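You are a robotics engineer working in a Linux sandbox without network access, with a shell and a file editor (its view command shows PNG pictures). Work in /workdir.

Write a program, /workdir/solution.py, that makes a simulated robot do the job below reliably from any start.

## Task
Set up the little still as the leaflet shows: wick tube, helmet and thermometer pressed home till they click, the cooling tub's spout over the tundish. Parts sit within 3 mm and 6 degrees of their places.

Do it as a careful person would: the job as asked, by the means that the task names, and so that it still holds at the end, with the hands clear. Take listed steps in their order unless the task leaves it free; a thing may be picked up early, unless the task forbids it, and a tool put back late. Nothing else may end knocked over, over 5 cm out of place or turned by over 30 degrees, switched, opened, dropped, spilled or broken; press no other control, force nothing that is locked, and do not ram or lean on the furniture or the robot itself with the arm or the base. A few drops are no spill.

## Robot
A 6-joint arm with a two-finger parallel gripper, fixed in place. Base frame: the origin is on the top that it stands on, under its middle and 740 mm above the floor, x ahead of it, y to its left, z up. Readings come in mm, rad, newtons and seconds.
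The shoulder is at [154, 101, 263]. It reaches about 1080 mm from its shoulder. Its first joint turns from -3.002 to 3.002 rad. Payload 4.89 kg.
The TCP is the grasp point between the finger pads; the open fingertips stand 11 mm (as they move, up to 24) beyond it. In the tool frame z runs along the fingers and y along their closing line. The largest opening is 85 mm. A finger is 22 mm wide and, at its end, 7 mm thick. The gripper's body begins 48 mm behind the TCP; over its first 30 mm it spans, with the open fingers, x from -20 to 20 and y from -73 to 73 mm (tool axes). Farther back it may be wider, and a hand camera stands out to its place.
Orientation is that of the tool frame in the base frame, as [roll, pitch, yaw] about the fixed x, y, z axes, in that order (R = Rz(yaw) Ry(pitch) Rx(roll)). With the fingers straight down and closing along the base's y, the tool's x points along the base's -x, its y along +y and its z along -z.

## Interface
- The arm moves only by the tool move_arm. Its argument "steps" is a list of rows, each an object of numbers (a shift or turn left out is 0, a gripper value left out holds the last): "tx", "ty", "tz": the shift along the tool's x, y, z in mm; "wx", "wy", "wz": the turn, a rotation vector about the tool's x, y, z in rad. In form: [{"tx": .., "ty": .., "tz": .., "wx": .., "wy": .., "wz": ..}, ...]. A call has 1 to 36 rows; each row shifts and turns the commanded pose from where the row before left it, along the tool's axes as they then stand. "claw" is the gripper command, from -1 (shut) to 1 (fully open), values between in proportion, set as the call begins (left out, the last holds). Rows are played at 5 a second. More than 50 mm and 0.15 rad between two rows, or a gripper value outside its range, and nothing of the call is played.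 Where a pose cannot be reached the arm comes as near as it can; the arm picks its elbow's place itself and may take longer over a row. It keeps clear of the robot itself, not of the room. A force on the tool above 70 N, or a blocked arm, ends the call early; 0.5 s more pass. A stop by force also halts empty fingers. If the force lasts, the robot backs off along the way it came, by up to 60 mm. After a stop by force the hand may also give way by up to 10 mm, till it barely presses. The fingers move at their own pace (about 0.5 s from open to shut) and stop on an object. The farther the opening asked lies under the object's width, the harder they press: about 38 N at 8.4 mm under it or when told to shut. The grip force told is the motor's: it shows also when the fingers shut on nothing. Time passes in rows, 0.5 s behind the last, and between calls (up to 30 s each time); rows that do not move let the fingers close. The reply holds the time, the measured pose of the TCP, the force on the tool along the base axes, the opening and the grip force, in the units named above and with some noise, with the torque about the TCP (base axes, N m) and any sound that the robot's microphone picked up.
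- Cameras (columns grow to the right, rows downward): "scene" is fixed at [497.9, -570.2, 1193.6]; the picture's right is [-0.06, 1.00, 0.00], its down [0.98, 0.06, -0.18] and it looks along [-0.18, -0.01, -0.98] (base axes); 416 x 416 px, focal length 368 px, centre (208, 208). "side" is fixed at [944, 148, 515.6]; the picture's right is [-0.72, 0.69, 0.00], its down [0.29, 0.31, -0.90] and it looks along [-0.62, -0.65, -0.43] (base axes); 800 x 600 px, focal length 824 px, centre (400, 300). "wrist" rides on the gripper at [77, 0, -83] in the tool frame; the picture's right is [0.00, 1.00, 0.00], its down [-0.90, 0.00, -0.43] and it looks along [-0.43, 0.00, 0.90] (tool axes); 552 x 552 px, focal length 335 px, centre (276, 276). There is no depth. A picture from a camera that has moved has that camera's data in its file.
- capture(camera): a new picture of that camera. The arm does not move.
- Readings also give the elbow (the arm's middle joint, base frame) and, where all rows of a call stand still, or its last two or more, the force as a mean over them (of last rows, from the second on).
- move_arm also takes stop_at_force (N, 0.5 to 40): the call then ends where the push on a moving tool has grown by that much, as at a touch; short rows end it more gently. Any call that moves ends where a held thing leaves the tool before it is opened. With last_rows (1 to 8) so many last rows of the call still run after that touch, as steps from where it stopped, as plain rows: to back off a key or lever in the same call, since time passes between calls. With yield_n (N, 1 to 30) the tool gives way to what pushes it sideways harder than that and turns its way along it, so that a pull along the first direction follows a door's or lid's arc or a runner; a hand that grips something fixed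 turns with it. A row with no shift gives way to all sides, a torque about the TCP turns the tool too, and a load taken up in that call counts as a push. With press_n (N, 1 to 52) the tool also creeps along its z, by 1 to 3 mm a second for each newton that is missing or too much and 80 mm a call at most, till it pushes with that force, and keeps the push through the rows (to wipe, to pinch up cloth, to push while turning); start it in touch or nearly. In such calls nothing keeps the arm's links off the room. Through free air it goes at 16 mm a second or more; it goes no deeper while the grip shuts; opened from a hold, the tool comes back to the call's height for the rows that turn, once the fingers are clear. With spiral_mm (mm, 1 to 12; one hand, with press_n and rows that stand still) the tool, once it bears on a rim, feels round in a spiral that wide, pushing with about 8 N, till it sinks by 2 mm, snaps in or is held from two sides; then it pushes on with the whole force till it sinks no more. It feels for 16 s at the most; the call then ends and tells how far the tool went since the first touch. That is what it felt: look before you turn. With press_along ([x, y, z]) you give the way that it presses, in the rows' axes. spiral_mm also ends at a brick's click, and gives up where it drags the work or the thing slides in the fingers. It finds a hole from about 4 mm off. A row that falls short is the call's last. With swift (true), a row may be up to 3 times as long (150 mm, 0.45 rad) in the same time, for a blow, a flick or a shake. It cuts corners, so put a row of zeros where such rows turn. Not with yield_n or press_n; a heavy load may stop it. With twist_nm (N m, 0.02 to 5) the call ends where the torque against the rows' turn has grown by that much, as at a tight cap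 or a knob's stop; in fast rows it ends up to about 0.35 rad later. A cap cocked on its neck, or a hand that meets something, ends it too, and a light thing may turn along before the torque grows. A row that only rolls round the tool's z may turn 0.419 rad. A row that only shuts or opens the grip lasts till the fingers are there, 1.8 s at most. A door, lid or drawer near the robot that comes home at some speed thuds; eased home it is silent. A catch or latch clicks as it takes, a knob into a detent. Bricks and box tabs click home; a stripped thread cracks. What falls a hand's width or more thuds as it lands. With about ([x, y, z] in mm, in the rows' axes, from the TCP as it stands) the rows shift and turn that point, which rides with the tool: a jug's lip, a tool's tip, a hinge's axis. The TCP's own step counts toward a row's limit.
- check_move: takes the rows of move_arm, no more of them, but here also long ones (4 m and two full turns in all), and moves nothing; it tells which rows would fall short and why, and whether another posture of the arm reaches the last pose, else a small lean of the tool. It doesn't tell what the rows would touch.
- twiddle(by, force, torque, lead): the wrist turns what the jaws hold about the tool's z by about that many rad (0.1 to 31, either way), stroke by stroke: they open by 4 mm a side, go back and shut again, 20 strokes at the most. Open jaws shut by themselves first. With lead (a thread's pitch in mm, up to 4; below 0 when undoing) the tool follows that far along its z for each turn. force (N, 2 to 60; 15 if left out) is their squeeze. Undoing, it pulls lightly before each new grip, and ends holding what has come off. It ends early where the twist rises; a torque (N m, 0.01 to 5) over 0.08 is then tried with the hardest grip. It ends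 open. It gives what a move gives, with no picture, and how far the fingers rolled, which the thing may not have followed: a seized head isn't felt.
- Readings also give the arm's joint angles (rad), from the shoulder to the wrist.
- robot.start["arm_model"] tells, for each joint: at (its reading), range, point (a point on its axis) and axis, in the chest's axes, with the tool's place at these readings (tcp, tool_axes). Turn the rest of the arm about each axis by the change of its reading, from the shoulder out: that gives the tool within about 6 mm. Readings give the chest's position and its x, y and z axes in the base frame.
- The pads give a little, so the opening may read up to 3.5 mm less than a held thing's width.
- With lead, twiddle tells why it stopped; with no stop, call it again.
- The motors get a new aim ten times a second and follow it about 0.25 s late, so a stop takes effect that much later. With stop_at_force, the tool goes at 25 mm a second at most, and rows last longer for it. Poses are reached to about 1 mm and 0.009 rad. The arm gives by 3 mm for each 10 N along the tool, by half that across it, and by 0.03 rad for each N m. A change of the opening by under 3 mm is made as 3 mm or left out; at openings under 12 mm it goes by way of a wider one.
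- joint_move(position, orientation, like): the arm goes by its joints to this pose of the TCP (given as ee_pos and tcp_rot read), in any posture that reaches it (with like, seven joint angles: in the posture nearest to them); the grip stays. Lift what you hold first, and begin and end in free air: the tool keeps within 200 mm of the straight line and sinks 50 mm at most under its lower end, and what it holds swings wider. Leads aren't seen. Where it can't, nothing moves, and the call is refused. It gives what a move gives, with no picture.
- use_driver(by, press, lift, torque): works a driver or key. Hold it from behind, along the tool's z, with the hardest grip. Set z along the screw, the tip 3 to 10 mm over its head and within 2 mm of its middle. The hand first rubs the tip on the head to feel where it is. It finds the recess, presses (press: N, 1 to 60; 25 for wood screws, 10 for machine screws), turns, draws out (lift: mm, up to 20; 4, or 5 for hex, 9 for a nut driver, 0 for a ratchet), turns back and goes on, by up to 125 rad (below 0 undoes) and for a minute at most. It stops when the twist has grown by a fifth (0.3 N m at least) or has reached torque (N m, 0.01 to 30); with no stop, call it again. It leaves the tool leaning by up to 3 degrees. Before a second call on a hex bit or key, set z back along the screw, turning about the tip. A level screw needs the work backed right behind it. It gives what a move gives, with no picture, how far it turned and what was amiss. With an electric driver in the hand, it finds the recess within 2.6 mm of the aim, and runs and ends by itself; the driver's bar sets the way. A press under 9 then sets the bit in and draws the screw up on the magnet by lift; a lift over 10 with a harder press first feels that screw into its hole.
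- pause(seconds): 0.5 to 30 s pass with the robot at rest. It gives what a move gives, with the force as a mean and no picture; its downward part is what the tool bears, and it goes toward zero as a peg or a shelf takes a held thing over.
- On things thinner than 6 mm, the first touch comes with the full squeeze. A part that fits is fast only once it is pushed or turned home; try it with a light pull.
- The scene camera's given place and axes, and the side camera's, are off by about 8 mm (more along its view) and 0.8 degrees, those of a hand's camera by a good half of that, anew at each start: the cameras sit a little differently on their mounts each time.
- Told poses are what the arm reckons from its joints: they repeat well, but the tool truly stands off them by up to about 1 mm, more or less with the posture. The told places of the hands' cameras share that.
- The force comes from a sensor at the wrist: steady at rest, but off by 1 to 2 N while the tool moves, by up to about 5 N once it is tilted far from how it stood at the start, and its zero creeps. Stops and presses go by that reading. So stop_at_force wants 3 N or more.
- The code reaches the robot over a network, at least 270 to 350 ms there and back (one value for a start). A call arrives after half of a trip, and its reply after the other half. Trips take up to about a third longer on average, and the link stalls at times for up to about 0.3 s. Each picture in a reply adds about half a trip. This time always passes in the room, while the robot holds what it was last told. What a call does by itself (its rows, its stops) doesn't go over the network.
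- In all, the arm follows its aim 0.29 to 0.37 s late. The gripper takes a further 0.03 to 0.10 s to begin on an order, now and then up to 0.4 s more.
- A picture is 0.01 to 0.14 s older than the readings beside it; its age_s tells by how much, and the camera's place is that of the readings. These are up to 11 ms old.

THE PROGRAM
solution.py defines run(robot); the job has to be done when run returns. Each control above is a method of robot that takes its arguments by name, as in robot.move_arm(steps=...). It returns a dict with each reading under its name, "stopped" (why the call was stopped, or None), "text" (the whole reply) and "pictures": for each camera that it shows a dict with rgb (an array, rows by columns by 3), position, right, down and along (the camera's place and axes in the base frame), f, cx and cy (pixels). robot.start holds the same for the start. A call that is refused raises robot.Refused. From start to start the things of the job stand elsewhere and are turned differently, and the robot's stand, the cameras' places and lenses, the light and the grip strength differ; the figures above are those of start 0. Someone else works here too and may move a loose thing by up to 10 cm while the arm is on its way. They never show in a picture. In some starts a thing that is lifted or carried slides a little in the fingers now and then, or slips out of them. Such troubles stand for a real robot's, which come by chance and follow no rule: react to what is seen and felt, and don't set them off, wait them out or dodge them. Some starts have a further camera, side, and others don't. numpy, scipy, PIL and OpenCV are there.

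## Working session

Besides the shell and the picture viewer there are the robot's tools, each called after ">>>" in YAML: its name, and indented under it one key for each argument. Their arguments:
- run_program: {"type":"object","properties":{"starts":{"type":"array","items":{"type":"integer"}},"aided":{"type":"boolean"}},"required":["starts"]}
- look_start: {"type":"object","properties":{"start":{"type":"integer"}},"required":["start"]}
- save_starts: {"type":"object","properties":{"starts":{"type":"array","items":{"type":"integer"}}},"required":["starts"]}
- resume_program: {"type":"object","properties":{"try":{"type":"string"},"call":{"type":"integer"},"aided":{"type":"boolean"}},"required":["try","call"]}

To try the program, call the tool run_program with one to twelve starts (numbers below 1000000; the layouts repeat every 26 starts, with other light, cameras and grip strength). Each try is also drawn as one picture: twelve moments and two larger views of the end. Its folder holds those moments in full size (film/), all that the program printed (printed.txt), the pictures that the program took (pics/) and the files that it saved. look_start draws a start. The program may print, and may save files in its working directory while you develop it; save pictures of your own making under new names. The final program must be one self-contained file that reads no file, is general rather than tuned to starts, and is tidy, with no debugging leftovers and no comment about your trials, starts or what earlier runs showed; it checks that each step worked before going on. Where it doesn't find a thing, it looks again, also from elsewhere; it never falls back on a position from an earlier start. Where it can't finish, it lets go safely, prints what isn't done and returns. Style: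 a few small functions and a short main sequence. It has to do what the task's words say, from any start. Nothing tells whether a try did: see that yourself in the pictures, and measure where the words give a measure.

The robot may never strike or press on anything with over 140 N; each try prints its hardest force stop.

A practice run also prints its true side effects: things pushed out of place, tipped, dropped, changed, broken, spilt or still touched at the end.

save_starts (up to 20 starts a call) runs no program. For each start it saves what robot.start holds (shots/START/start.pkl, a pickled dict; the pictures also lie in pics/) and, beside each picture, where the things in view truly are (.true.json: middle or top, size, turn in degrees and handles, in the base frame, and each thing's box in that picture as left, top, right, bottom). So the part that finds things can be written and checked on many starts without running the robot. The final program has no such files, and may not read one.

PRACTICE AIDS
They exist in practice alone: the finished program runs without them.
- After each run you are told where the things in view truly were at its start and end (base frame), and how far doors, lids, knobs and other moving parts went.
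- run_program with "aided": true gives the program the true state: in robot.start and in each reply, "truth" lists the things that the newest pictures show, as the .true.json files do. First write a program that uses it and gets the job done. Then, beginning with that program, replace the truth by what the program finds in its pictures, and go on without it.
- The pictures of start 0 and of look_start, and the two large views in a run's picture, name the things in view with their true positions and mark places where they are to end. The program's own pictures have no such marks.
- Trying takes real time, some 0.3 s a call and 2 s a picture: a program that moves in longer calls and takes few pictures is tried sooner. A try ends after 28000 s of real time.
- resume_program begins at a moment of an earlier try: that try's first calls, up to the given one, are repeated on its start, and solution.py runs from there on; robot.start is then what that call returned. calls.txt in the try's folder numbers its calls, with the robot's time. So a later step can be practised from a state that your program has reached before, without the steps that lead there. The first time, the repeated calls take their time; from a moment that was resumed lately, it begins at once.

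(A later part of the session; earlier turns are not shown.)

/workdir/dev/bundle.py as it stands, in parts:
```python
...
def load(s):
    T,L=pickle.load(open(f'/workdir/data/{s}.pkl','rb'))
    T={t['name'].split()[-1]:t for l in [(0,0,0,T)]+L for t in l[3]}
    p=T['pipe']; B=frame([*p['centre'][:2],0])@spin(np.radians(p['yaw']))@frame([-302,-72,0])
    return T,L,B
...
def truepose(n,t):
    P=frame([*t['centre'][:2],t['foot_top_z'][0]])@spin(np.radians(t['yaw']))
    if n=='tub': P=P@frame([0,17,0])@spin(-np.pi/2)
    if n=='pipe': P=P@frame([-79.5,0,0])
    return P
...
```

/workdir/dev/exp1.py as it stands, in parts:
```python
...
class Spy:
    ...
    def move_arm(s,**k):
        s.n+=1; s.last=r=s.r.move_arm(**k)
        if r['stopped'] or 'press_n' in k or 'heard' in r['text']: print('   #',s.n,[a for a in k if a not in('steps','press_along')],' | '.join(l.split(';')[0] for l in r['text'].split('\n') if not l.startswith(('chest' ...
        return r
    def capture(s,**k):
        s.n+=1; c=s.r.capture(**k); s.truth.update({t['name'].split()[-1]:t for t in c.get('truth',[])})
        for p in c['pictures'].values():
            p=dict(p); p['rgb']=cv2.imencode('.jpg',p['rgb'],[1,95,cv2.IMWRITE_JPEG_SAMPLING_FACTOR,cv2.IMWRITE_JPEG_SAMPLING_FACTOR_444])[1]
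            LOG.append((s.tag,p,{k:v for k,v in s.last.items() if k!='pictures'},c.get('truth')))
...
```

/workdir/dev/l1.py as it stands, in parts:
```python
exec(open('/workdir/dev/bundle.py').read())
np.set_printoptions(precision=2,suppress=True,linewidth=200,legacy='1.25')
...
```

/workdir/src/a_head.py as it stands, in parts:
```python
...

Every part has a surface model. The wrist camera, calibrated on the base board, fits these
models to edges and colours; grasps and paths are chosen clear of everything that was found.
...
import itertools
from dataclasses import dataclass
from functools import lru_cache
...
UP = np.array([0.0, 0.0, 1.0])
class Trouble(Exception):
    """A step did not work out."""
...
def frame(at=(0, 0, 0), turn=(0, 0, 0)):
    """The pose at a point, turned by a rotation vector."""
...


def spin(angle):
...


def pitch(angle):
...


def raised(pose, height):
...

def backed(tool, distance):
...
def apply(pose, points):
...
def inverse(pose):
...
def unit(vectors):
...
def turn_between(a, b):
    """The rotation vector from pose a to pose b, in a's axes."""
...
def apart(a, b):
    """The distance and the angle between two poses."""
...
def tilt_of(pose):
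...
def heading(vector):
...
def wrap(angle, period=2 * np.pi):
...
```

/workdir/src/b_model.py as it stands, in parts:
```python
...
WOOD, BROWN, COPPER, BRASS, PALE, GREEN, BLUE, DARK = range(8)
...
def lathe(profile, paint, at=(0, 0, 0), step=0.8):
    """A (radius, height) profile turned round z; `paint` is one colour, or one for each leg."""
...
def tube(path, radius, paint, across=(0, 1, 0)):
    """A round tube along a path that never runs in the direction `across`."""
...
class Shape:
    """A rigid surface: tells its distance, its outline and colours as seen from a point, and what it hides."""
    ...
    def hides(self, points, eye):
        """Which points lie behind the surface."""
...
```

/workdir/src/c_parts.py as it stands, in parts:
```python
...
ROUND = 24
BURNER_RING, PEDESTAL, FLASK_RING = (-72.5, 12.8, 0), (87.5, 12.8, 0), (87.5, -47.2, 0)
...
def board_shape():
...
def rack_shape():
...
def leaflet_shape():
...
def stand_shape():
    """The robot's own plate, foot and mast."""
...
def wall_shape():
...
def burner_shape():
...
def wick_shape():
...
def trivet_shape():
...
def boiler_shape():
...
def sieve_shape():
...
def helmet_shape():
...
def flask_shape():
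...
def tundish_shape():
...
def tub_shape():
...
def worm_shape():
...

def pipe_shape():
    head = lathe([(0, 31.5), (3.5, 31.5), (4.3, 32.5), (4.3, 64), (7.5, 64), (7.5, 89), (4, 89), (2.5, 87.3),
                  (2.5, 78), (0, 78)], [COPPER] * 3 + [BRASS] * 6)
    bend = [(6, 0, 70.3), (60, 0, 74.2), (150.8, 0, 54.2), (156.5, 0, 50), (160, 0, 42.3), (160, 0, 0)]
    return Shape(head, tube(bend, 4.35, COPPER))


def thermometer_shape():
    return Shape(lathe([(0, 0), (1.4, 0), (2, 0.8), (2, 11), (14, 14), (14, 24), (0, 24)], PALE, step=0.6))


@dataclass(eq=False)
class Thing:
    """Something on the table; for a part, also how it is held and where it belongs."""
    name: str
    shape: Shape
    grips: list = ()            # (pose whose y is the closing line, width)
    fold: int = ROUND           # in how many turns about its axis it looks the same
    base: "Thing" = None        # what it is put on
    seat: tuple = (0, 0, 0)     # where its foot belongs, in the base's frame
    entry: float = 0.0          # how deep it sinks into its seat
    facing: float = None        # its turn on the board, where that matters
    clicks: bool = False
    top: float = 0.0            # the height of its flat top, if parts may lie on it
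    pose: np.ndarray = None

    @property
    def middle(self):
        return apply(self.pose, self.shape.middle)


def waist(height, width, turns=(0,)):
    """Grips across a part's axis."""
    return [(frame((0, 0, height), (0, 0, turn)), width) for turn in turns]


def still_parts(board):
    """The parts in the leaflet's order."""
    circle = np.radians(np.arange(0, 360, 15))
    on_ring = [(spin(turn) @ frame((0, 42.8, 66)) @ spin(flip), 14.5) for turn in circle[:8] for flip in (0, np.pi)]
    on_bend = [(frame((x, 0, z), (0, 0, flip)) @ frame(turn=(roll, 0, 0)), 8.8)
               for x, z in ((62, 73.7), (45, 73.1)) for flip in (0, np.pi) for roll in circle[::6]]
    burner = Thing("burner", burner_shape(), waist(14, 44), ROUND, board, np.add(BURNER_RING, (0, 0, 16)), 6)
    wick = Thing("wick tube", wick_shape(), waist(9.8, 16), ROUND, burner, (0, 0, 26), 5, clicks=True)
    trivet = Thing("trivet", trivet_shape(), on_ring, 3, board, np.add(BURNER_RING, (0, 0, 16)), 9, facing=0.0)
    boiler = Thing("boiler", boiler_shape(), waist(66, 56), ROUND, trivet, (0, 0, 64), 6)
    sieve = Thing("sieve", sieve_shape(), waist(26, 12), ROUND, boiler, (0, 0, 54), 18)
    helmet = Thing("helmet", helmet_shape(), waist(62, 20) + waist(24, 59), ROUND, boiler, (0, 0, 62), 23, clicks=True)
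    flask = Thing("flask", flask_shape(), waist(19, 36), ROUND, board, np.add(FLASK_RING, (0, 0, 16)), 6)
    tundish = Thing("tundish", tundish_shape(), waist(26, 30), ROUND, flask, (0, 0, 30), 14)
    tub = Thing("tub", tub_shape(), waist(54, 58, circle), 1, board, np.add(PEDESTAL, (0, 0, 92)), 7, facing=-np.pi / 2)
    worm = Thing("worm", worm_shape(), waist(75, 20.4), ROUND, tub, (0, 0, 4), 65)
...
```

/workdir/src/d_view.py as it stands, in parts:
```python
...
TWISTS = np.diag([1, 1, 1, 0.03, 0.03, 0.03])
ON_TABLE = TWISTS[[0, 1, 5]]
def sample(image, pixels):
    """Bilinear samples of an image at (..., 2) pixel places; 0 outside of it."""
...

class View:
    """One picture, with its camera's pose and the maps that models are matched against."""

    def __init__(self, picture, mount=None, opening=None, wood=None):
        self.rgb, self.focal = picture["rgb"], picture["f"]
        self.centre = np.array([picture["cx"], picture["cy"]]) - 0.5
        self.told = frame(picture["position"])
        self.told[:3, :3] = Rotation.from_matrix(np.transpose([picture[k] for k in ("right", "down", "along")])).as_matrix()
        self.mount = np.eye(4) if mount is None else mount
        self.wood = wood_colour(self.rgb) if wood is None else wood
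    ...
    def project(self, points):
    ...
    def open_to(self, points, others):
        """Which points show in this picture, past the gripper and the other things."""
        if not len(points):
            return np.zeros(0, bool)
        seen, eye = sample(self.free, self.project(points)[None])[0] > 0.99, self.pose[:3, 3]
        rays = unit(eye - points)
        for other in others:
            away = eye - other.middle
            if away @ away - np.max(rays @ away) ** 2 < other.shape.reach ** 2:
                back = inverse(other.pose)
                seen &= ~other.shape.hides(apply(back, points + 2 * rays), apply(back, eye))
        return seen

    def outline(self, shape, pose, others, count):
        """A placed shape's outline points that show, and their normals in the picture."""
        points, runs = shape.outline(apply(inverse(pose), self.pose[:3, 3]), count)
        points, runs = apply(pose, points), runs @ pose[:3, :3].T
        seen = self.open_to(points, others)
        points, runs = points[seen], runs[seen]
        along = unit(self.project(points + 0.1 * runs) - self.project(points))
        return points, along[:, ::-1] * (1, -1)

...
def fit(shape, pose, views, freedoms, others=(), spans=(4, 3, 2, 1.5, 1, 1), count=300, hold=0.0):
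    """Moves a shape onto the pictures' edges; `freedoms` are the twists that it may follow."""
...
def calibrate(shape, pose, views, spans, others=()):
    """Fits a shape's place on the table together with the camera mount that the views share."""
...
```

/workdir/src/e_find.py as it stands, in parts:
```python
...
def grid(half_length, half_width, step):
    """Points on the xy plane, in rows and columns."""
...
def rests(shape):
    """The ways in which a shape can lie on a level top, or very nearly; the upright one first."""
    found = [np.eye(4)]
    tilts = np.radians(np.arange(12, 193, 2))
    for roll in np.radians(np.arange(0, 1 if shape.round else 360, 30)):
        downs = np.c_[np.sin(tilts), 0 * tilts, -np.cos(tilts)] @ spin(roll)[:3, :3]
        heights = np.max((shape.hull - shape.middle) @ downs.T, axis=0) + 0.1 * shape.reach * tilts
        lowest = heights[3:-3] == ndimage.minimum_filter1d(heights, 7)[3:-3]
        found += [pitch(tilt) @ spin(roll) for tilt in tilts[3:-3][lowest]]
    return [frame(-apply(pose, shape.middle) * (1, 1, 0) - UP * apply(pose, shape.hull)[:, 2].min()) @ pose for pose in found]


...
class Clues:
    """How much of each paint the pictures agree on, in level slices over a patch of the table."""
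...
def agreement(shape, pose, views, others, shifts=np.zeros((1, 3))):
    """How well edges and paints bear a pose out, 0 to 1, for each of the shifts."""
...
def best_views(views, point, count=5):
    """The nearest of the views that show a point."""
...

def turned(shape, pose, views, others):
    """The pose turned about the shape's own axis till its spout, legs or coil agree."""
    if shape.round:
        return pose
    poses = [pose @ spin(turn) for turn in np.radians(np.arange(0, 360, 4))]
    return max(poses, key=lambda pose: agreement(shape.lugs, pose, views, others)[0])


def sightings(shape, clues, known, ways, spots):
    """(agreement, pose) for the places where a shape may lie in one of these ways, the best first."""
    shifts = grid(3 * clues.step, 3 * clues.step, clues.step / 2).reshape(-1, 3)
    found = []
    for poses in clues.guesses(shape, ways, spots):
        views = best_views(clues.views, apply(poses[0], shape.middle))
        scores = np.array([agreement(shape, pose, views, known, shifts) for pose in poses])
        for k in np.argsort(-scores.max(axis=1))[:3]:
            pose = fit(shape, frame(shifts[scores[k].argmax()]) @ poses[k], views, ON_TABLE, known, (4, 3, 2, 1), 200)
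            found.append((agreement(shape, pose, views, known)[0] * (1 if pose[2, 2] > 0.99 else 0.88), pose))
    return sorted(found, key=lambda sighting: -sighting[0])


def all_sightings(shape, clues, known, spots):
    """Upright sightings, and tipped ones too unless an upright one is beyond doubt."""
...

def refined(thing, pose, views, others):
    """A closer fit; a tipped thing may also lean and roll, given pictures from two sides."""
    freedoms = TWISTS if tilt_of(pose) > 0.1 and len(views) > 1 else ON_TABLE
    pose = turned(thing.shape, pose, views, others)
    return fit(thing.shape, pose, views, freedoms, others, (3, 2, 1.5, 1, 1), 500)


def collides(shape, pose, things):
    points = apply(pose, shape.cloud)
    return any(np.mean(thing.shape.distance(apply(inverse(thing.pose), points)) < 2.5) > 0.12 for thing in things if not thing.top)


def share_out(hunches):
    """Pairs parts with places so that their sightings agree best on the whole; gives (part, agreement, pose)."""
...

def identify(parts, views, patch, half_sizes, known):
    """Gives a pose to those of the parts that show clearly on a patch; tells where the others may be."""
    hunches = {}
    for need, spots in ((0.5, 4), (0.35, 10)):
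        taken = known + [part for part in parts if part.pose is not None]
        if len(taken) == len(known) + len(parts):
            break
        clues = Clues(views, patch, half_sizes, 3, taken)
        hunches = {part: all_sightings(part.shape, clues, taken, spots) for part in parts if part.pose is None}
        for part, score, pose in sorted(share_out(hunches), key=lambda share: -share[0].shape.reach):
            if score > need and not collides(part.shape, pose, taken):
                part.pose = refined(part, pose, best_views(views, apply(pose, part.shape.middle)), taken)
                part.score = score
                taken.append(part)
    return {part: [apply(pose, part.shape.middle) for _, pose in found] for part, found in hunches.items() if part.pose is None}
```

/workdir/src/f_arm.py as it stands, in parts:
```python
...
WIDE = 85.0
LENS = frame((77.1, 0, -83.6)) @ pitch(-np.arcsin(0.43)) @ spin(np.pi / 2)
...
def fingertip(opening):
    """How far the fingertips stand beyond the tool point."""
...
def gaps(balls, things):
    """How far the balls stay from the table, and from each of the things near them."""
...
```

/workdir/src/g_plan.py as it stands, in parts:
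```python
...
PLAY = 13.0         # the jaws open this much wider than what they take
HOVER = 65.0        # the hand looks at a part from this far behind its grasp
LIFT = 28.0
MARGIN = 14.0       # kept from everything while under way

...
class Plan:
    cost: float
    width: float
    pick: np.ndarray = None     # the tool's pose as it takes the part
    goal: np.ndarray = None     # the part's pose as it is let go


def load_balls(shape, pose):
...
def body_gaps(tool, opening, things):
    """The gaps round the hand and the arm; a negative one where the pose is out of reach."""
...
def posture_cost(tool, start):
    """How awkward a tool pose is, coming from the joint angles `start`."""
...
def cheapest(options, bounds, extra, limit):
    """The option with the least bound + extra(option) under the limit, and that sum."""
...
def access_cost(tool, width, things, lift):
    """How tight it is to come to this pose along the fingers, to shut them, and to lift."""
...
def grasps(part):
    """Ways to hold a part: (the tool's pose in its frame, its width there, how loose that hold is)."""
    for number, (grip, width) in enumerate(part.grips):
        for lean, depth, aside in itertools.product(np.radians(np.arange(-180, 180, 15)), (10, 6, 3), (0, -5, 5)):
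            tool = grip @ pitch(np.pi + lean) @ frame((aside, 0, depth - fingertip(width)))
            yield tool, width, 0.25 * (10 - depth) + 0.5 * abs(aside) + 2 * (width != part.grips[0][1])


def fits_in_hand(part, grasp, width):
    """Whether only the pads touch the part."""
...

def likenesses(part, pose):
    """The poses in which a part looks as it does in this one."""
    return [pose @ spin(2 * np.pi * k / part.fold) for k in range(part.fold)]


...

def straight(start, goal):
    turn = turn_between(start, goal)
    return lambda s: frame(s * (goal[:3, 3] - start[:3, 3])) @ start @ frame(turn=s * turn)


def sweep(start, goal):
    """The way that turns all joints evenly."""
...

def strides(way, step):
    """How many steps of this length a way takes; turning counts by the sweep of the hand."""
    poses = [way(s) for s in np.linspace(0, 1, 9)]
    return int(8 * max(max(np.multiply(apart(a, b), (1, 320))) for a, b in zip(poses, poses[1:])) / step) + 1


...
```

View /workdir/view/leaf.png

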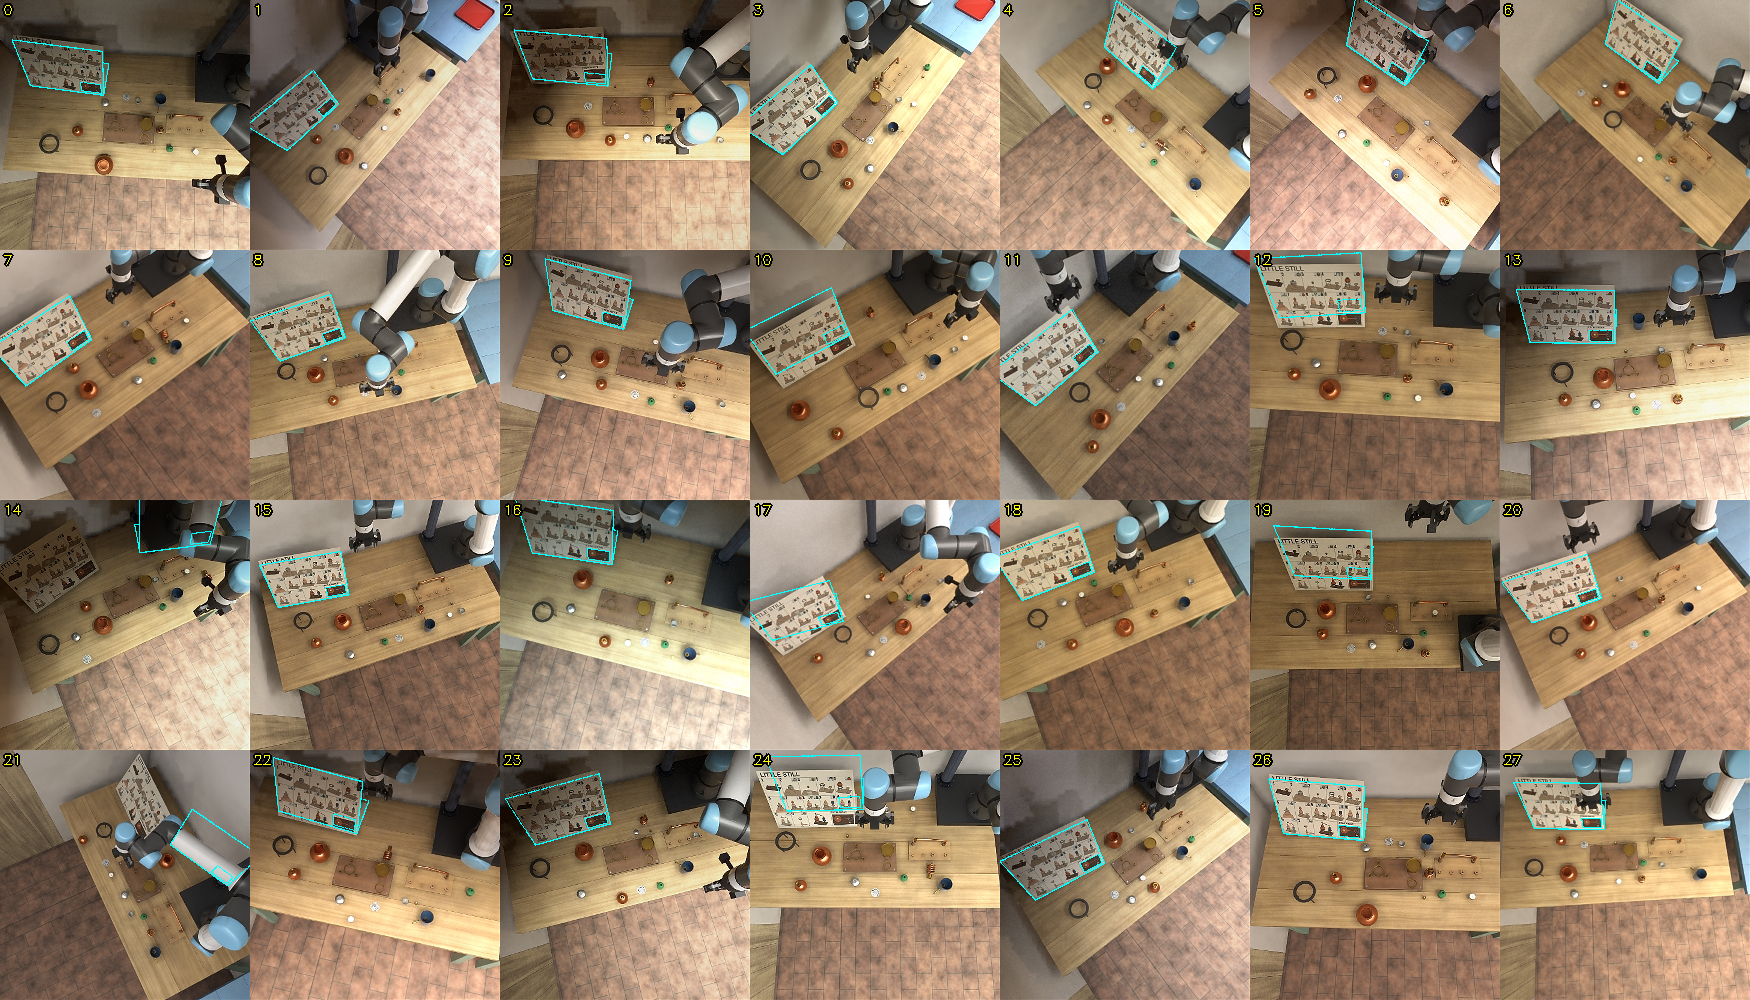

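```bash
cd /workdir && cp -r src /tmp/src_ctx4 && python - <<'E'
def sub(p,a,b,n=1):
    s=open(p).read(); assert s.count(a)>=1,(p,a); open(p,'w').write(s.replace(a,b))
# ---- parts
p='src/c_parts.py'
s=open(p).read()
i=s.index('def pipe_shape'); j=s.index('def thermometer_shape')
s=s[:i]+'''def pipe_shape():
    head = lathe([(0, 0), (3.5, 0), (4.3, 1), (4.3, 32.5), (7.5, 32.5), (7.5, 57.5), (4, 57.5), (2.5, 55.8),
                  (2.5, 46.5), (0, 46.5)], [COPPER] * 3 + [BRASS] * 6)
    bend = [(6, 0, 38.8), (60, 0, 42.7), (150.8, 0, 22.7), (156.5, 0, 18.5), (160, 0, 10.8), (160, 0, -31.5)]
    return Shape(head, tube(bend, 4.35, COPPER))


'''+s[j:]
i=s.index('@dataclass(eq=False)')
s=s[:i]+'''@dataclass(eq=False)
class Thing:
    """Something on the table; for a part, also how it is held and where it belongs."""
    name: str
    shape: Shape
    grips: list = ()            # (pose whose y is the closing line, width, drawback)
    base: "Thing" = None        # what it is put on
    seat: tuple = (0, 0, 0)     # where its foot belongs, in the base's frame
    entry: float = 0.0          # how deep it sinks into its seat
    slack: float = 3.0          # if it first bears higher over its seat than this, it is on a rim
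    fold: int = ROUND           # in how many turns about its axis it fits
    facing: float = 0.0         # its turn on its base
    bridges_to: "Thing" = None  # what takes its other end
    clicks: bool = False
    top: float = 0.0            # the height of its flat top, if parts may lie on it
    pose: np.ndarray = None

    @property
    def middle(self):
        return apply(self.pose, self.shape.middle)

    @property
    def home(self):
        """The pose in which it belongs."""
        at = apply(self.base.pose, self.seat)
        toward = self.bridges_to.pose[:3, 3] - at if self.bridges_to else self.base.pose[:3, 0]
        return frame(at) @ spin(heading(toward) + self.facing)

    def likenesses(self, pose):
        """The poses that are as good as this one."""
        return [pose @ spin(2 * np.pi * k / self.fold) for k in range(self.fold)]

    def nearest(self, pose, wanted):
        """Of the poses that are as good as this one, the one nearest to the wanted one."""
        turn = heading((inverse(pose) @ wanted)[:3, 0])
        return pose @ spin(turn if self.fold == ROUND else turn - wrap(turn, 2 * np.pi / self.fold))


def waist(height, width, drawback=0.0, turn=0.0):
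    """A grip across a part's axis."""
    return frame((0, 0, height), (0, 0, turn)), width, drawback


def still_parts(board):
    """The parts in the leaflet's order."""
    circle = np.radians(np.arange(0, 360, 15))
    on_ring = [(spin(turn) @ frame((0, 42.8, 66)) @ spin(flip), 14.5, 0) for turn in circle[:8] for flip in (0, np.pi)]
    spout_in_sight = [waist(54, 58, 1.5 + 1.5 * np.cos(turn), turn) for turn in circle]
    on_bend = [(frame((x, 0, z), (0, 0, flip)) @ frame(turn=(roll, 0, 0)), 8.8, 0)
               for x, z in ((62, 42.2), (45, 41.6)) for flip in (0, np.pi) for roll in circle[::6]]
    burner = Thing("burner", burner_shape(), [waist(14, 44)], board, (*BURNER_RING[:2], 16), 6)
    wick = Thing("wick tube", wick_shape(), [waist(9.8, 16)], burner, (0, 0, 26), 5, clicks=True)
    trivet = Thing("trivet", trivet_shape(), on_ring, board, (*BURNER_RING[:2], 16), 9, fold=3)
    boiler = Thing("boiler", boiler_shape(), [waist(66, 56)], trivet, (0, 0, 64), 6)
    sieve = Thing("sieve", sieve_shape(), [waist(26, 12)], boiler, (0, 0, 54), 18)
    helmet = Thing("helmet", helmet_shape(), [waist(62, 20), waist(24, 59, 2)], boiler, (0, 0, 62), 23, 6, clicks=True)
    flask = Thing("flask", flask_shape(), [waist(19, 36)], board, (*FLASK_RING[:2], 16), 6)
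    tundish = Thing("tundish", tundish_shape(), [waist(26, 30)], flask, (0, 0, 30), 14)
    tub = Thing("tub", tub_shape(), spout_in_sight, board, (*PEDESTAL[:2], 92), 7, fold=1, facing=-np.pi / 2)
    worm = Thing("worm", worm_shape(), [waist(75, 20.4), waist(33, 42, 2)], tub, (0, 0, 4), 65)
    pipe = Thing("swan neck", pipe_shape(), on_bend, helmet, (0, 0, 51.5), 18, 6, fold=1, bridges_to=worm)
    thermometer = Thing("thermometer", thermometer_shape(), [waist(19, 28)], pipe, (0, 0, 46.5), 11, 9.5, clicks=True)
    return [burner, wick, trivet, boiler, sieve, helmet, flask, tundish, tub, worm, pipe, thermometer]


'''
open(p,'w').write(s)
# ---- view
p='src/d_view.py'
sub(p,'''class View:
''','''def hidden(points, eye, things):
    """Which points lie behind any of the things."""
    behind, rays = np.zeros(len(points), bool), unit(eye - points)
    for thing in things:
        away = eye - thing.middle
        if away @ away - np.max(rays @ away) ** 2 < thing.shape.reach ** 2:
            back = inverse(thing.pose)
            behind |= thing.shape.hides(apply(back, points + 2 * rays), apply(back, eye))
    return behind


class View:
''')
s=open(p).read(); i=s.index('        seen, eye = sample(self.free'); j=s.index('    def outline(self, shape')
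s=s[:i]+'''        return (sample(self.free, self.project(points)[None])[0] > 0.99) & ~hidden(points, self.pose[:3, 3], others)

'''+s[j:]
open(p,'w').write(s)
# ---- find
p='src/e_find.py'
sub(p,'''        heights = np.max((shape.hull - shape.middle) @ downs.T, axis=0) + 0.1 * shape.reach * tilts
        lowest = heights[3:-3] == ndimage.minimum_filter1d(heights, 7)[3:-3]
        found += [pitch(tilt) @ spin(roll) for tilt in tilts[3:-3][lowest]]
''','''        heights = np.max((shape.hull - shape.middle) @ downs.T, axis=0) + np.outer((0.1, -0.15), shape.reach * tilts)
        lowest = np.any(heights == ndimage.minimum_filter1d(heights, 7), axis=0)
        found += [pitch(tilt) @ spin(roll) for tilt in tilts[3:-3][lowest[3:-3]]]
''')
s=open(p).read(); i=s.index('def turned('); j=s.index('def sightings(')
s=s[:i]+'''def turned(shape, pose, views, others):
    """The pose turned about the shape's own axis, if its spout, legs or coil agree clearly better so."""
    if shape.round:
        return pose
    poses = [pose @ spin(turn) for turn in np.radians(np.arange(0, 360, 4))]
    scores = np.array([agreement(shape.lugs, pose, views, others)[0] for pose in poses])
    return poses[scores.argmax()] if scores.max() > scores[0] + 0.08 else pose


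def combed(shape, views, patch, half_sizes, turns):
    """(agreement, pose) of the best of all upright poses on a patch."""
    shifts = grid(30, 30, 5).reshape(-1, 3) @ patch[:3, :3].T
    poses = [patch @ frame(at) @ spin(turn) for at in grid(*half_sizes, 60).reshape(-1, 3) for turn in turns]
    scores = np.array([agreement(shape, pose, views, [], shifts) for pose in poses])
    poses = [fit(shape, frame(shifts[scores[k].argmax()]) @ poses[k], views, ON_TABLE) for k in np.argsort(-scores.max(axis=1))[:8]]
    return max(((agreement(shape, pose, views, [])[0], pose) for pose in poses), key=lambda sighting: sighting[0])


'''+s[j:]
i=s.index('def refined('); j=s.index('def collides(')
s=s[:i]+'''def refined(shape, pose, views, others):
    """A closer fit; a tipped thing may also lean and roll, given pictures from two sides."""
    pose = turned(shape, pose, views, others)
    if tilt_of(pose) > 0.1 and len(views) > 1:
        return fit(shape, pose, views, TWISTS, others, count=500, hold=(0, 0, 20, 10, 10, 0))
    return fit(shape, pose, views, ON_TABLE, others, count=500)


'''+s[j:]
i=s.index('def identify(')
s=s[:i]+'''def identify(parts, views, patch, half_sizes, known, needs):
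    """Gives a pose to those of the parts that show well enough on a patch; tells where the others may be."""
    hunches, known = {}, list(known)
    for need, spots in needs:
        if any(part.pose is None for part in parts):
            clues = Clues(views, patch, half_sizes, 3, known)
            hunches = {part: all_sightings(part.shape, clues, known, spots) for part in parts if part.pose is None}
            for part, score, pose in sorted(share_out(hunches), key=lambda share: -share[0].shape.reach):
                if score > need and not collides(part.shape, pose, known):
                    part.pose = refined(part.shape, pose, best_views(views, apply(pose, part.shape.middle)), known)
                    known.append(part)
    left = [(score, part, pose) for part, found in hunches.items() if part.pose is None for score, pose in found]
    return [apply(pose, part.shape.middle) for _, part, pose in sorted(left, key=lambda hunch: -hunch[0])
            if not collides(part.shape, pose, known)]


'''
open(p,'w').write(s)
# ---- plan
p='src/g_plan.py'
s=open(p).read()
s=s.replace('LIFT = 28.0\n','ABOVE = 18.0        # a part is aimed from this far over the rim of its seat\n')
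s=s.replace('''    width: float
    pick: np.ndarray = None     # the tool's pose as it takes the part
    goal: np.ndarray = None     # the part's pose as it is let go
''','''    width: float = 0.0
    lift: float = 0.0
    pick: np.ndarray = None     # the tool's pose as it takes the part
    drop: np.ndarray = None     # and as it lets it go
''')
s=s.replace('''    for number, (grip, width) in enumerate(part.grips):''','''    for grip, width, drawback in part.grips:''')
s=s.replace('''0.25 * (10 - depth) + 0.5 * abs(aside) + 2 * (width != part.grips[0][1])''','''0.25 * (10 - depth) + 0.5 * abs(aside) + drawback''')
i=s.index('def likenesses('); j=s.index('def straight(')
s=s[:i]+'''def lift_height(part, things):
    """How far a part has to rise to come free, or as free as it can."""
    widest = 0.0
    for height in range(8, 90, 3):
        gap = gaps(load_balls(part.shape, raised(part.pose, height)), things).min()
        if gap >= MARGIN or 6 < widest > gap + 1:
            break
        widest = max(widest, gap)
    return height


def plan_move(part, goals, entry, things, awkwardness):
    """The best way to take a part from where it lies to one of the goals, or None."""
    starts, lift, best = part.likenesses(part.pose), lift_height(part, things), Plan(40.0)
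    options = list(grasps(part))
    downs = [np.array([pose[2, :3] for pose in poses]) for poses in (starts, goals)]
    slants = [np.arccos(np.clip(-down @ np.transpose([option[0][:3, 2] for option in options]), -1, 1)).min(0) for down in downs]
    bounds = np.array([option[2] for option in options]) + 4 * slants[0] ** 2 + 4 * slants[1] ** 2

    def best_tool(tools, rise, limit):
        return cheapest(tools, [awkwardness(tool) for tool in tools], lambda tool: access_cost(tool, width, things, rise), limit)

    for index in np.argsort(bounds):
        grasp, width, looseness = options[index]
        if bounds[index] > best.cost - 1.5:
            break
        if fits_in_hand(part, grasp, width):
            pick, taking = best_tool([start @ grasp for start in starts], lift, best.cost - looseness)
            if pick is not None:
                drop, setting = best_tool([goal @ grasp for goal in goals], entry + ABOVE, best.cost - looseness - taking)
                if drop is not None:
                    best = Plan(looseness + taking + setting, width, lift, pick, drop)
    return None if best.pick is None else best


def plan_regrip(part, spots, things, awkwardness):
    """A way to lay a part on a free spot, less tipped if possible, for a better grip."""
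    ways = [way for way in rests(part.shape)[1:] if tilt_of(way) < tilt_of(part.pose) + 0.2]
    for way in sorted(ways, key=tilt_of) + list(rests(part.shape)[:1]):
        for spot in spots:
            goals = [like for turn in np.radians(np.arange(0, 360, 30)) for like in part.likenesses(frame(spot) @ spin(turn) @ way)
                     if gaps(load_balls(part.shape, like), things)[1:].min(initial=25) > 20]
            plan = goals and plan_move(part, goals, 0, things, awkwardness)
            if plan:
                return plan
    raise Trouble("there is no way to take hold of it")


'''+s[j:]
i=s.index('def strides(')
s=s[:i]+'''def through(poses):
    """The way through poses that are all turned alike."""
    points = np.array([pose[:3, 3] for pose in poses])
    gone = np.r_[0, np.cumsum(np.linalg.norm(np.diff(points, axis=0), axis=1))]
    return lambda s: frame([np.interp(s * gone[-1], gone, axis) for axis in points.T] - points[0]) @ poses[0]


def strides(way, step):
    """How many steps of this length a way takes; turning counts by the sweep of the hand."""
    poses = [way(s) for s in np.linspace(0, 1, 9)]
    return int(8 * max(max(np.multiply(apart(a, b), (1, 320))) for a, b in zip(poses, poses[1:])) / step) + 1


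def is_clear(way, room, need):
    shares = np.linspace(0, 1, strides(way, 18) + 1)
    return all(room(way(s)) >= need for s in np.random.default_rng(0).permutation(shares))


def stairs(pose, room):
    """Paths that lead up from a pose, round whatever is in the way, and end with room to move off."""
    aslant = unit(np.array([(np.cos(a), np.sin(a), rise) for rise in (1.5, 0.2) for a in np.arange(8) * np.pi / 4]))
    path, gap = [pose], room(pose)
    found = [path] if gap >= MARGIN else []
    while path[-1][2, 3] < 420 and len(path) < 36:
        step, need = (6, gap - 0.3) if gap < MARGIN else (24, MARGIN)
        onward = raised(path[-1], step)
        if room(onward) < need:
            onward = max((frame(step * way) @ path[-1] for way in aslant), key=room)
        path, gap = path + [onward], room(onward)
        if gap < min(need, max(need - 1, 4)):
            break
        found += [path] * bool(gap >= MARGIN)
    return found


def find_route(start, goal, room):
    """The lowest of the ways up, across and down along which `room(tool)` stays wide enough."""
    if apart(start, goal)[1] < 0.3 and is_clear(straight(start, goal), room, np.clip(room(start) - 2, 4, MARGIN)):
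        return [straight(start, goal)]
    pairs = itertools.product(stairs(start, room), stairs(goal, room))
    for up, down in sorted(pairs, key=lambda pair: pair[0][-1][2, 3] + pair[1][-1][2, 3]):
        if is_clear(sweep(up[-1], down[-1]), room, MARGIN - 1):
            return [through(up), sweep(up[-1], down[-1]), through(down[::-1])]
    return None


'''
open(p,'w').write(s)
E
cat > src/h_move.py <<'E'
# ---------------------------------------------------------------- moving

class Arm:
    """The robot, what it holds, and the things that it knows of."""

    def __init__(self, robot, things):
        self.robot, self.reply, self.things = robot, robot.start, things
        self.opening = WIDE
        self.load = self.in_hand = None
        self.mount, self.wood = np.eye(4), None
        self.floor = -np.inf        # the tool stays above this while things are unaccounted for
        self.shunned = []           # tool poses that did not work out
        self.heard = ""

    @property
    def tool(self):
        return frame(self.reply["ee_pos"], Rotation.from_euler("xyz", self.reply["tcp_rot"]).as_rotvec())

    @property
    def force(self):
        return np.array(self.reply["wrist_force"])

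    @property
    def clicked(self):
        """Whether something has snapped home and not popped out again."""
        return max(self.heard.rfind("snap"), self.heard.rfind("click")) > self.heard.rfind("pop")

    def others(self, *left_out):
        return [thing for thing in self.things if thing.pose is not None and thing not in left_out]

    def room(self, tool):
        """The least gap round the arm and its load at a tool pose."""
        things = self.others(self.load)
        gap = min(body_gaps(tool, self.opening, things).min(), tool[2, 3] - self.floor + MARGIN)
        if self.load and gap > 0:
            gap = min(gap, gaps(load_balls(self.load.shape, tool @ self.in_hand), things).min())
        return gap

    def awkwardness(self, tool):
        cost = posture_cost(tool, np.delete(self.reply["joint angles"], 2))
        return cost + sum(5 * np.exp(-np.dot(apart(tool, failed), (1 / 60, 2))) for failed in self.shunned if cost < np.inf)

    def play(self, poses, **options):
        """Plays the steps between the poses; tells why they stopped early, if they did."""
        steps = [(*(inverse(a) @ b)[:3, 3], *turn_between(a, b)) for a, b in zip(poses, poses[1:])]
        rows = [dict(zip(("tx", "ty", "tz", "wx", "wy", "wz"), map(float, step))) for step in steps]
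        for first in range(0, len(rows), 36):
            self.reply = self.robot.move_arm(steps=rows[first:first + 36], **options)
            self.heard += str(self.reply.get("heard", ""))
            if self.load:
                self.load.pose = self.tool @ self.in_hand
                if self.reply["gripper_width"] < self.opening - 5:
                    self.load = None
                    raise Trouble("it slipped out of the fingers")
            if self.reply["stopped"]:
                break
        return self.reply["stopped"]

    def follow(self, way):
        """Runs along a way, easing in and out."""
        count = int(1.6 * strides(way, 30 if self.load else 44)) + 1
        shares = (1 - np.cos(np.linspace(0, np.pi, count + 1))) / 2
        stopped = self.play([way(s) for s in shares])
        if stopped:
            raise Trouble(f"the arm was stopped: {stopped}")

    def shift(self, offset):
        self.follow(straight(self.tool, frame(offset) @ self.tool))

    def settle(self, goal, within=0.3):
        """Takes out what is left between the tool and its goal."""
        for _ in range(4):
            distance, angle = apart(self.tool, goal)
            if distance < within and angle < within / 100:
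                return
            if distance > 40:
                break
            self.follow(straight(self.tool, goal))
        if apart(self.tool, goal)[0] > within + 1.5:
            raise Trouble("the arm does not get there")

    def travel(self, goal, within=3.0):
        route = find_route(self.tool, goal, self.room)
        if route is None:
            raise Trouble("there is no free way")
        for way in route:
            if strides(way, 1) > 1:
                self.follow(way)
        self.settle(goal, within)

    def feel(self, goal, force, step=3.0):
        """Goes straight to the goal, stopping at a touch; tells whether there was one."""
        way = straight(self.tool, goal)
        return self.play([way(s) for s in np.linspace(0, 1, strides(way, step) + 1)], stop_at_force=force)

    def jaws(self, opening):
        self.opening = min(opening, WIDE)
        self.play([np.eye(4)] * 4, claw=2 * self.opening / WIDE - 1)

    def grip(self, part, width):
        """Shuts the jaws on a part that stands between them."""
        self.jaws(0)
        self.opening = self.reply["gripper_width"]
        if abs(self.opening - width) > 4.5:
            raise Trouble("the jaws did not take it")
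        self.load, self.in_hand = part, inverse(self.tool) @ part.pose

    def release(self):
        """Opens the jaws a little, if they are shut on something, and draws them back."""
        self.load = None
        if self.reply["grip_force"] > 5:
            self.jaws(self.opening + PLAY)
        if self.room(backed(self.tool, HOVER)) > min(self.room(self.tool), 2):
            self.follow(straight(self.tool, backed(self.tool, HOVER)))

    def look(self):
        picture = self.robot.capture(camera="wrist")["pictures"]["wrist"]
        return View(picture, self.mount, self.reply["gripper_width"], self.wood)

    def look_at(self, point, distance, earlier=(), slope=1.13, side=None, subject=None):
        """A view of a point from a free spot, away from the earlier ones, and not past other things."""
        options, costs, others = [], [], self.others(subject)
        for turn, rise in itertools.product(np.radians(np.arange(0, 360, 20)), (1.5, 1.3, 1.13, 0.95, 0.8)):
            camera = frame(point) @ spin(turn) @ pitch(-rise - np.pi / 2) @ frame((0, 0, -distance), (0, 0, -np.pi / 2))
            alike = sum(np.exp(-np.linalg.norm(camera[:3, 2] - unit(point - view.pose[:3, 3])) / 0.3) for view in earlier)
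            aside = 0 if side is None else 3 * abs(wrap(turn - side))
            options.append(camera @ inverse(LENS))
            costs.append(self.awkwardness(options[-1]) + 8 * abs(rise - slope) + 12 * alike + aside)

        def drawback(tool):
            if self.room(tool) < MARGIN + 4:
                return np.inf
            return 10 * hidden(point + grid(8, 8, 8).reshape(-1, 3), (tool @ LENS)[:3, 3], others).mean()

        tool, _ = cheapest(options, costs, drawback, np.inf)
        if tool is None:
            raise Trouble("there is no spot to look from")
        self.travel(tool, 10)
        return self.look()

    def look_round(self, point, distance, count, subject=None):
        """Views of a point from several sides."""
        views = []
        for _ in range(count):
            views.append(self.look_at(point, distance, views, subject=subject))
        return views


E
cat > src/i_look.py <<'E'
# ---------------------------------------------------------------- looking round

OVER_LEAFLET, OVER_PARTS = 305.0, 120.0


def find_board(arm, board, scene):
    """Finds the base board from high over the spot that the scene camera watches, or from round it."""
    eye, along = scene.pose[:3, 3], scene.pose[:3, 2]
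    for offset in sorted(grid(150, 150, 150).reshape(-1, 3), key=np.linalg.norm):
        spot = eye - along * eye[2] / along[2] + offset
        with suppress(Trouble):
            view = arm.look_at(spot, 500, slope=1.5)
            found = sightings(board.shape, Clues([view], frame(spot), (330, 330), 5, []), [], rests(board.shape)[:1], 3)
            if found and found[0][0] > 0.3:
                board.pose, arm.wood = found[0][1], view.wood
                return view
    raise Trouble("the base board is not in sight")


def find_leaflet(arm, leaflet, board, views):
    """Finds the leaflet, which stands behind the board and faces it."""
    for x in (0, -200, 200):
        with suppress(Trouble):
            views = views + [arm.look_at(apply(board.pose, (x, 200, 100)), 540, slope=0.95, side=heading(-board.pose[:3, 1]))]
            score, pose = combed(leaflet.shape, views, board.pose @ frame((0, 270, 0)), (420, 60), np.radians(np.arange(-15, 16, 3)))
            if score > 0.25:
                leaflet.pose = pose
                return


def calibrate_on(arm, board, high):
    """Finds how the camera sits on the hand, and just where the board lies."""
    views, ahead = [high], heading(board.pose[:3, 0])
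    for quarter, x in enumerate((70, -70, -70, 70)):
        side = ahead + (quarter + 0.5) * np.pi / 2
        views.append(arm.look_at(apply(board.pose, (x, 0, 30)), 260, slope=(1.13, 1.3)[quarter % 2], side=side))
    board.pose, arm.mount = calibrate(board.shape, board.pose, views, (10, 10, 8, 6, 4, 3, 2, 1.5, 1, 1))
    if agreement(board.shape, board.pose, views, [])[0] < 0.35:
        raise Trouble("the base board does not show as it should")
    return views


def survey(arm, board, distance):
    """Views that cover the table round the board."""
    views = []
    for y, xs in ((-90, range(-400, 401, 200)), (70, range(400, -401, -200))):
        for x in xs:
            with suppress(Trouble):
                views.append(arm.look_at(apply(board.pose, (x, y, 0)), distance, slope=1.5, side=heading(y * board.pose[:3, 1])))
    return views


def find_rack(arm, rack, pipe, board, views):
    """Finds the rack by the swan neck that stands in it."""
    known = arm.others()
    found = sightings(pipe.shape, Clues(views, board.pose, TABLE, 3, known), known, [raised(rests(pipe.shape)[0], rack.top)], 3)
    if found and found[0][0] > 0.35:
        pipe.pose = found[0][1]
        pipe.pose = fit(pipe.shape, pipe.pose, best_views(views, pipe.middle), ON_TABLE, known, count=500)
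        rack.pose = raised(pipe.pose, -pipe.pose[2, 3])


def find_parts(arm, parts, views, patch, half_sizes):
    """Finds parts in the views, with closer looks wherever a missing one may be; tells whether all were found."""
    visited = []
    for hunch in identify(parts, views, patch, half_sizes, arm.others(), ((0.5, 4), (0.45, 10))):
        missing = [part for part in parts if part.pose is None]
        if missing and len(visited) < 4 + len(parts) and all(np.linalg.norm(hunch - place) > 35 for place in visited):
            visited.append(hunch)
            with suppress(Trouble):
                identify(missing, arm.look_round(hunch, 225, 3), frame(hunch * (1, 1, 0)), (45, 45), arm.others(), ((0.28, 2),))
    return all(part.pose is not None for part in parts)


def find_everything(arm, board, rack, leaflet, wall, parts):
    """Maps the table; parts that are not found now are searched for when their turn comes."""
    scene = View(arm.robot.start["pictures"]["scene"])
    arm.floor = OVER_LEAFLET
    high = find_board(arm, board, scene)
    wall.pose = board.pose @ frame((0, 460, 0))
    find_leaflet(arm, leaflet, board, [scene, high])
    arm.floor = OVER_PARTS if leaflet.pose is not None else OVER_LEAFLET
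    views = calibrate_on(arm, board, high) + survey(arm, board, 330)
    leaflet.pose = fit(leaflet.shape, leaflet.pose, views, ON_TABLE, spans=(6, 4, 2, 1))
    find_rack(arm, rack, next(part for part in parts if part.bridges_to), board, views)
    find_parts(arm, parts, views, board.pose, TABLE)
    arm.floor = -np.inf


def locate(part, view, earlier, others):
    """Fits a part to a new view and to the earlier ones, or fails if it is no longer where it was."""
    shifts = grid(6, 6, 1).reshape(-1, 3)
    pose = frame(shifts[agreement(part.shape, part.pose, [view], others, shifts).argmax()]) @ part.pose
    pose = refined(part.shape, pose, [*earlier, view], others)
    if agreement(part.shape, pose, [view], others)[0] < 0.2:
        raise Trouble("it is not where it was")
    part.pose = pose


def search(arm, part, board):
    """Finds a part anew: where it was last, then round there, then all over the table."""
    last, part.pose = part.pose, None
    arm.floor = OVER_PARTS
    try:
        if last is not None:
            spot = apply(last, part.shape.middle) * (1, 1, 0)
            with suppress(Trouble):
                if find_parts(arm, [part], arm.look_round(spot, 300, 3), frame(spot), (170, 170)):
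                    return
        if not any(find_parts(arm, [part], survey(arm, board, distance), board.pose, TABLE) for distance in (330, 270)):
            raise Trouble("it is nowhere in sight")
    finally:
        arm.floor = -np.inf


def study(arm, part, board):
    """Close views from two sides that tell just how a part lies."""
    for _ in range(2):
        if part.pose is not None:
            with suppress(Trouble):
                views = arm.look_round(part.middle, 150 + part.shape.reach, 2, part)
                locate(part, views[1], views[:1], arm.others(part))
                return views
        search(arm, part, board)
    return []


E
cat > src/j_job.py <<'E'
# ---------------------------------------------------------------- putting the still together

def take(arm, part, plan, views):
    """Goes to a part, making sure up to the last that it is there, grips it and lifts it."""
    planned, grasp = part.pose, inverse(part.pose) @ plan.pick
    arm.jaws(plan.width + PLAY)
    arm.travel(backed(plan.pick, HOVER), 1)
    for distance in (HOVER, 0):
        view = arm.look()
        locate(part, view, views, arm.others(part))
        views, pick = [*views, view], part.nearest(part.pose, planned) @ grasp
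        if max(np.divide(apart(pick, plan.pick), (5, 0.2))) > 1:
            raise Trouble("it has moved")
        arm.settle(backed(pick, distance))
        if distance and arm.feel(pick, 6, 5):
            raise Trouble("something is in the fingers' way")
    arm.grip(part, plan.width)
    arm.in_hand[1, 3] = (inverse(pick) @ part.pose)[1, 3]
    arm.shift(UP * plan.lift)


def check_hold(arm, view):
    """Measures how the load has slid or swung between the pads."""
    part, tool = arm.load, arm.tool
    across, closing, along = tool[:3, :3].T
    down = unit(closing * closing[2] - UP)
    lever = part.middle - apply(tool, (0, 0, fingertip(arm.opening) - 8))
    turns = [0.03 * np.r_[np.cross(axis, lever), axis] for axis in (closing, across, along)]
    freedoms = np.array([np.r_[way, 0, 0, 0] for way in (down, np.cross(down, closing), closing)] + turns)
    pose = fit(part.shape, part.pose, [view], freedoms, spans=(8, 6, 4, 3, 2, 1.5, 1, 1), count=500, hold=(10, 400, 400, 40, 200, 40))
    if agreement(part.shape, pose, [view], [])[0] < 0.15:
        raise Trouble("it does not lie in the fingers as it should")
    part.pose, arm.in_hand = pose, inverse(tool) @ pose


def sight_mouth(thing, mouth, radius, views, others):
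    """Shifts a thing so that the portion round a point of it suits the views."""
    portion = thing.shape.portion(lambda points: np.linalg.norm(points - mouth, axis=1) < radius)
    thing.pose = fit(portion, thing.pose, views, ON_TABLE[:2], others, count=400, hold=20)


def aim(arm, part):
    """From over the seat, finds the tool's pose that puts the load into it."""
    view = arm.look()
    check_hold(arm, view)
    sight_mouth(part.base, part.seat + UP * part.entry, 22 + part.shape.half[1], [view], arm.others(part.base))
    if part.bridges_to:
        sight_mouth(part.bridges_to, 2 * part.bridges_to.shape.middle, 25, [view], arm.others(part.bridges_to))
    return part.nearest(part.home, part.pose) @ inverse(arm.in_hand)


def lower(arm, part, drop):
    """Feels the load down into its seat, round a spiral if it bears on a rim; tells whether it is in."""
    arm.settle(raised(drop, part.entry + 4), 0.2)
    if not arm.feel(raised(drop, -6), 7, 2):
        raise Trouble("there is nothing where its seat should be")
    if arm.tool[2, 3] - drop[2, 3] > part.slack:
        arm.play([np.eye(4)] * 6, press_n=12, spiral_mm=4, press_along=[float(-z) for z in arm.tool[2, :3]])
    return arm.tool[2, 3] - drop[2, 3] <= part.slack


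def press(arm, unloaded):
    """Pushes straight down, harder and harder, till it clicks; then eases off."""
    for _ in range(14):
        push = arm.force - unloaded
        if arm.clicked or push[2] > 52:
            break
        arm.shift((*0.08 * push[:2], -2.2))
    for _ in range(4):
        push = arm.force - unloaded
        if push[2] < 6:
            break
        arm.shift((*0.08 * push[:2], 0.15 * push[2]))


def put(arm, part, plan):
    """Carries the load to its seat and leaves it there, pressed home if it is to click."""
    arm.travel(raised(plan.drop, part.entry + ABOVE), 1)
    for _ in range(3):
        drop = aim(arm, part)
        unloaded, arm.heard = arm.force, ""
        if lower(arm, part, drop):
            if part.clicks:
                press(arm, unloaded)
            if not part.clicks or arm.clicked or arm.tool[2, 3] - drop[2, 3] < part.slack / 2:
                part.pose = drop @ arm.in_hand
                return arm.release()
        arm.shift(UP * (drop[2, 3] + part.entry + ABOVE - arm.tool[2, 3]))
    raise Trouble("it does not go into its seat")


def push_home(arm, part):
    """Presses on a part's top with the shut fingertips."""
    top = apply(part.pose, UP * 2 * part.shape.middle[2])
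    tools = [frame(top) @ spin(turn) @ pitch(np.pi) @ frame((0, 0, -fingertip(0))) for turn in np.radians(np.arange(0, 360, 15))]
    tool, _ = cheapest(tools, [arm.awkwardness(tool) for tool in tools], lambda tool: access_cost(tool, 0, arm.others(part), 25), 40)
    if tool is None:
        raise Trouble("there is no way to press on it")
    arm.jaws(0)
    arm.travel(raised(tool, 25), 0.3)
    unloaded = arm.force
    if arm.feel(raised(tool, -5), 7, 2):
        press(arm, unloaded)
    arm.shift(UP * HOVER)
    arm.jaws(WIDE)


def misfit(arm, part):
    """Looks at a part in its seat from two sides; tells how far off it is, in shares of what is allowed."""
    others, home = arm.others(part), part.nearest(part.home, part.pose)
    crown = UP * 2 * part.shape.middle[2] if not part.bridges_to else part.shape.middle
    views = [arm.look()]
    views.append(arm.look_at(apply(home, crown), 140 + part.shape.reach, views, subject=part))
    part.pose = fit(part.shape, turned(part.shape, home, views, others), views, TWISTS, others, count=500, hold=(0, 0, 0, 30, 30, 0))
    if agreement(part.shape, part.pose, views, others)[0] < 0.2:
        raise Trouble("it is not in its seat")
    home = part.nearest(part.home, part.pose)
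    return max(np.linalg.norm(part.middle - apply(home, part.shape.middle)) / 2.4, apart(part.pose, home)[1] / 0.07), views


def set_down(arm, drop):
    """Puts the load down gently, the tool at about this pose, and lets go of it."""
    arm.travel(raised(drop, arm.load.entry + ABOVE))
    arm.feel(raised(drop, -6), 6, 2)
    arm.release()


def let_go(arm, plan):
    """Frees the hand after a mishap; a load goes back to where it was taken from."""
    with suppress(Trouble):
        if arm.load:
            set_down(arm, plan.pick)
            return
    with suppress(Trouble):
        if arm.load:
            arm.feel(raised(arm.tool, -arm.tool[2, 3]), 6)
        arm.release()


def install(arm, part, board, spots):
    """Puts one part in its place, trying again after a mishap."""
    for attempt in range(8):
        plan = None
        try:
            views = study(arm, part, board) if attempt or part.pose is None or tilt_of(part.pose) > 0.1 else []
            plan = plan_move(part, part.likenesses(part.home), part.entry, arm.others(part), arm.awkwardness)
            if plan is None:
                plan = plan_regrip(part, spots, arm.others(part), arm.awkwardness)
                take(arm, part, plan, views)
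                set_down(arm, plan.drop)
                continue
            take(arm, part, plan, views)
            put(arm, part, plan)
            if part.clicks and not arm.clicked:
                push_home(arm, part)
            off, views = misfit(arm, part)
            if arm.clicked if part.clicks else off < 1 + 0.15 * attempt:
                crown = UP * (part.shape.middle[2] + part.shape.half[2])
                part.pose = frame(apply(part.pose, crown) - crown) @ spin(heading(part.pose[:3, 0]))
                sight_mouth(part, crown, 12 + 1.2 * part.shape.half[1], views, arm.others(part))
                return
            raise Trouble("it does not sit right")
        except Trouble as trouble:
            print(f"{part.name}: {trouble}")
            arm.shunned += [plan.pick, plan.drop] if plan else []
            let_go(arm, plan)
    raise Trouble(f"the {part.name} could not be put in place")


def run(robot):
    board, rack = Thing("base board", board_shape(), top=16), Thing("rack", rack_shape(), top=8)
    leaflet, wall = Thing("leaflet", leaflet_shape()), Thing("wall", wall_shape())
    parts = still_parts(board)
    arm = Arm(robot, [*parts, board, rack, leaflet, wall, Thing("stand", stand_shape(), pose=np.eye(4))])
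    try:
        find_everything(arm, board, rack, leaflet, wall, parts)
        spots = [part.middle * (1, 1, 0) for part in parts if part.pose is not None]
        while parts:
            install(arm, parts[0], board, sorted(spots, key=lambda spot: np.linalg.norm(spot - board.middle)))
            print(f"{parts.pop(0).name}: in place")
    except Trouble as trouble:
        print(f"Stopped, as {trouble}. Not done: {', '.join(part.name for part in parts)}.")
E
python - <<'E'
def sub(p,a,b,n=1):
    s=open(p).read(); assert s.count(a)>=1,(p,a); open(p,'w').write(s.replace(a,b))
sub('/workdir/src/a_head.py','from dataclasses import','from contextlib import suppress\nfrom dataclasses import')
sub('/workdir/src/i_look.py','OVER_LEAFLET, OVER_PARTS = 305.0, 120.0\n','OVER_LEAFLET, OVER_PARTS = 305.0, 120.0     # heights at which the tool clears these\nTABLE = (540, 285)                          # half the length and width that is searched round the board\n')
sub('/workdir/dev/bundle.py',"if n=='pipe': P=P@frame([-79.5,0,0])","if n=='pipe': P=P@frame([-79.5,0,31.5])")
E
sed -i 's/raised(truepose(.pipe.,T\[.pipe.\]),-8)/raised(truepose("pipe",T["pipe"]),-39.5)/' dev/*.py; dev/build.sh
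```

```text
1597 solution.py
```

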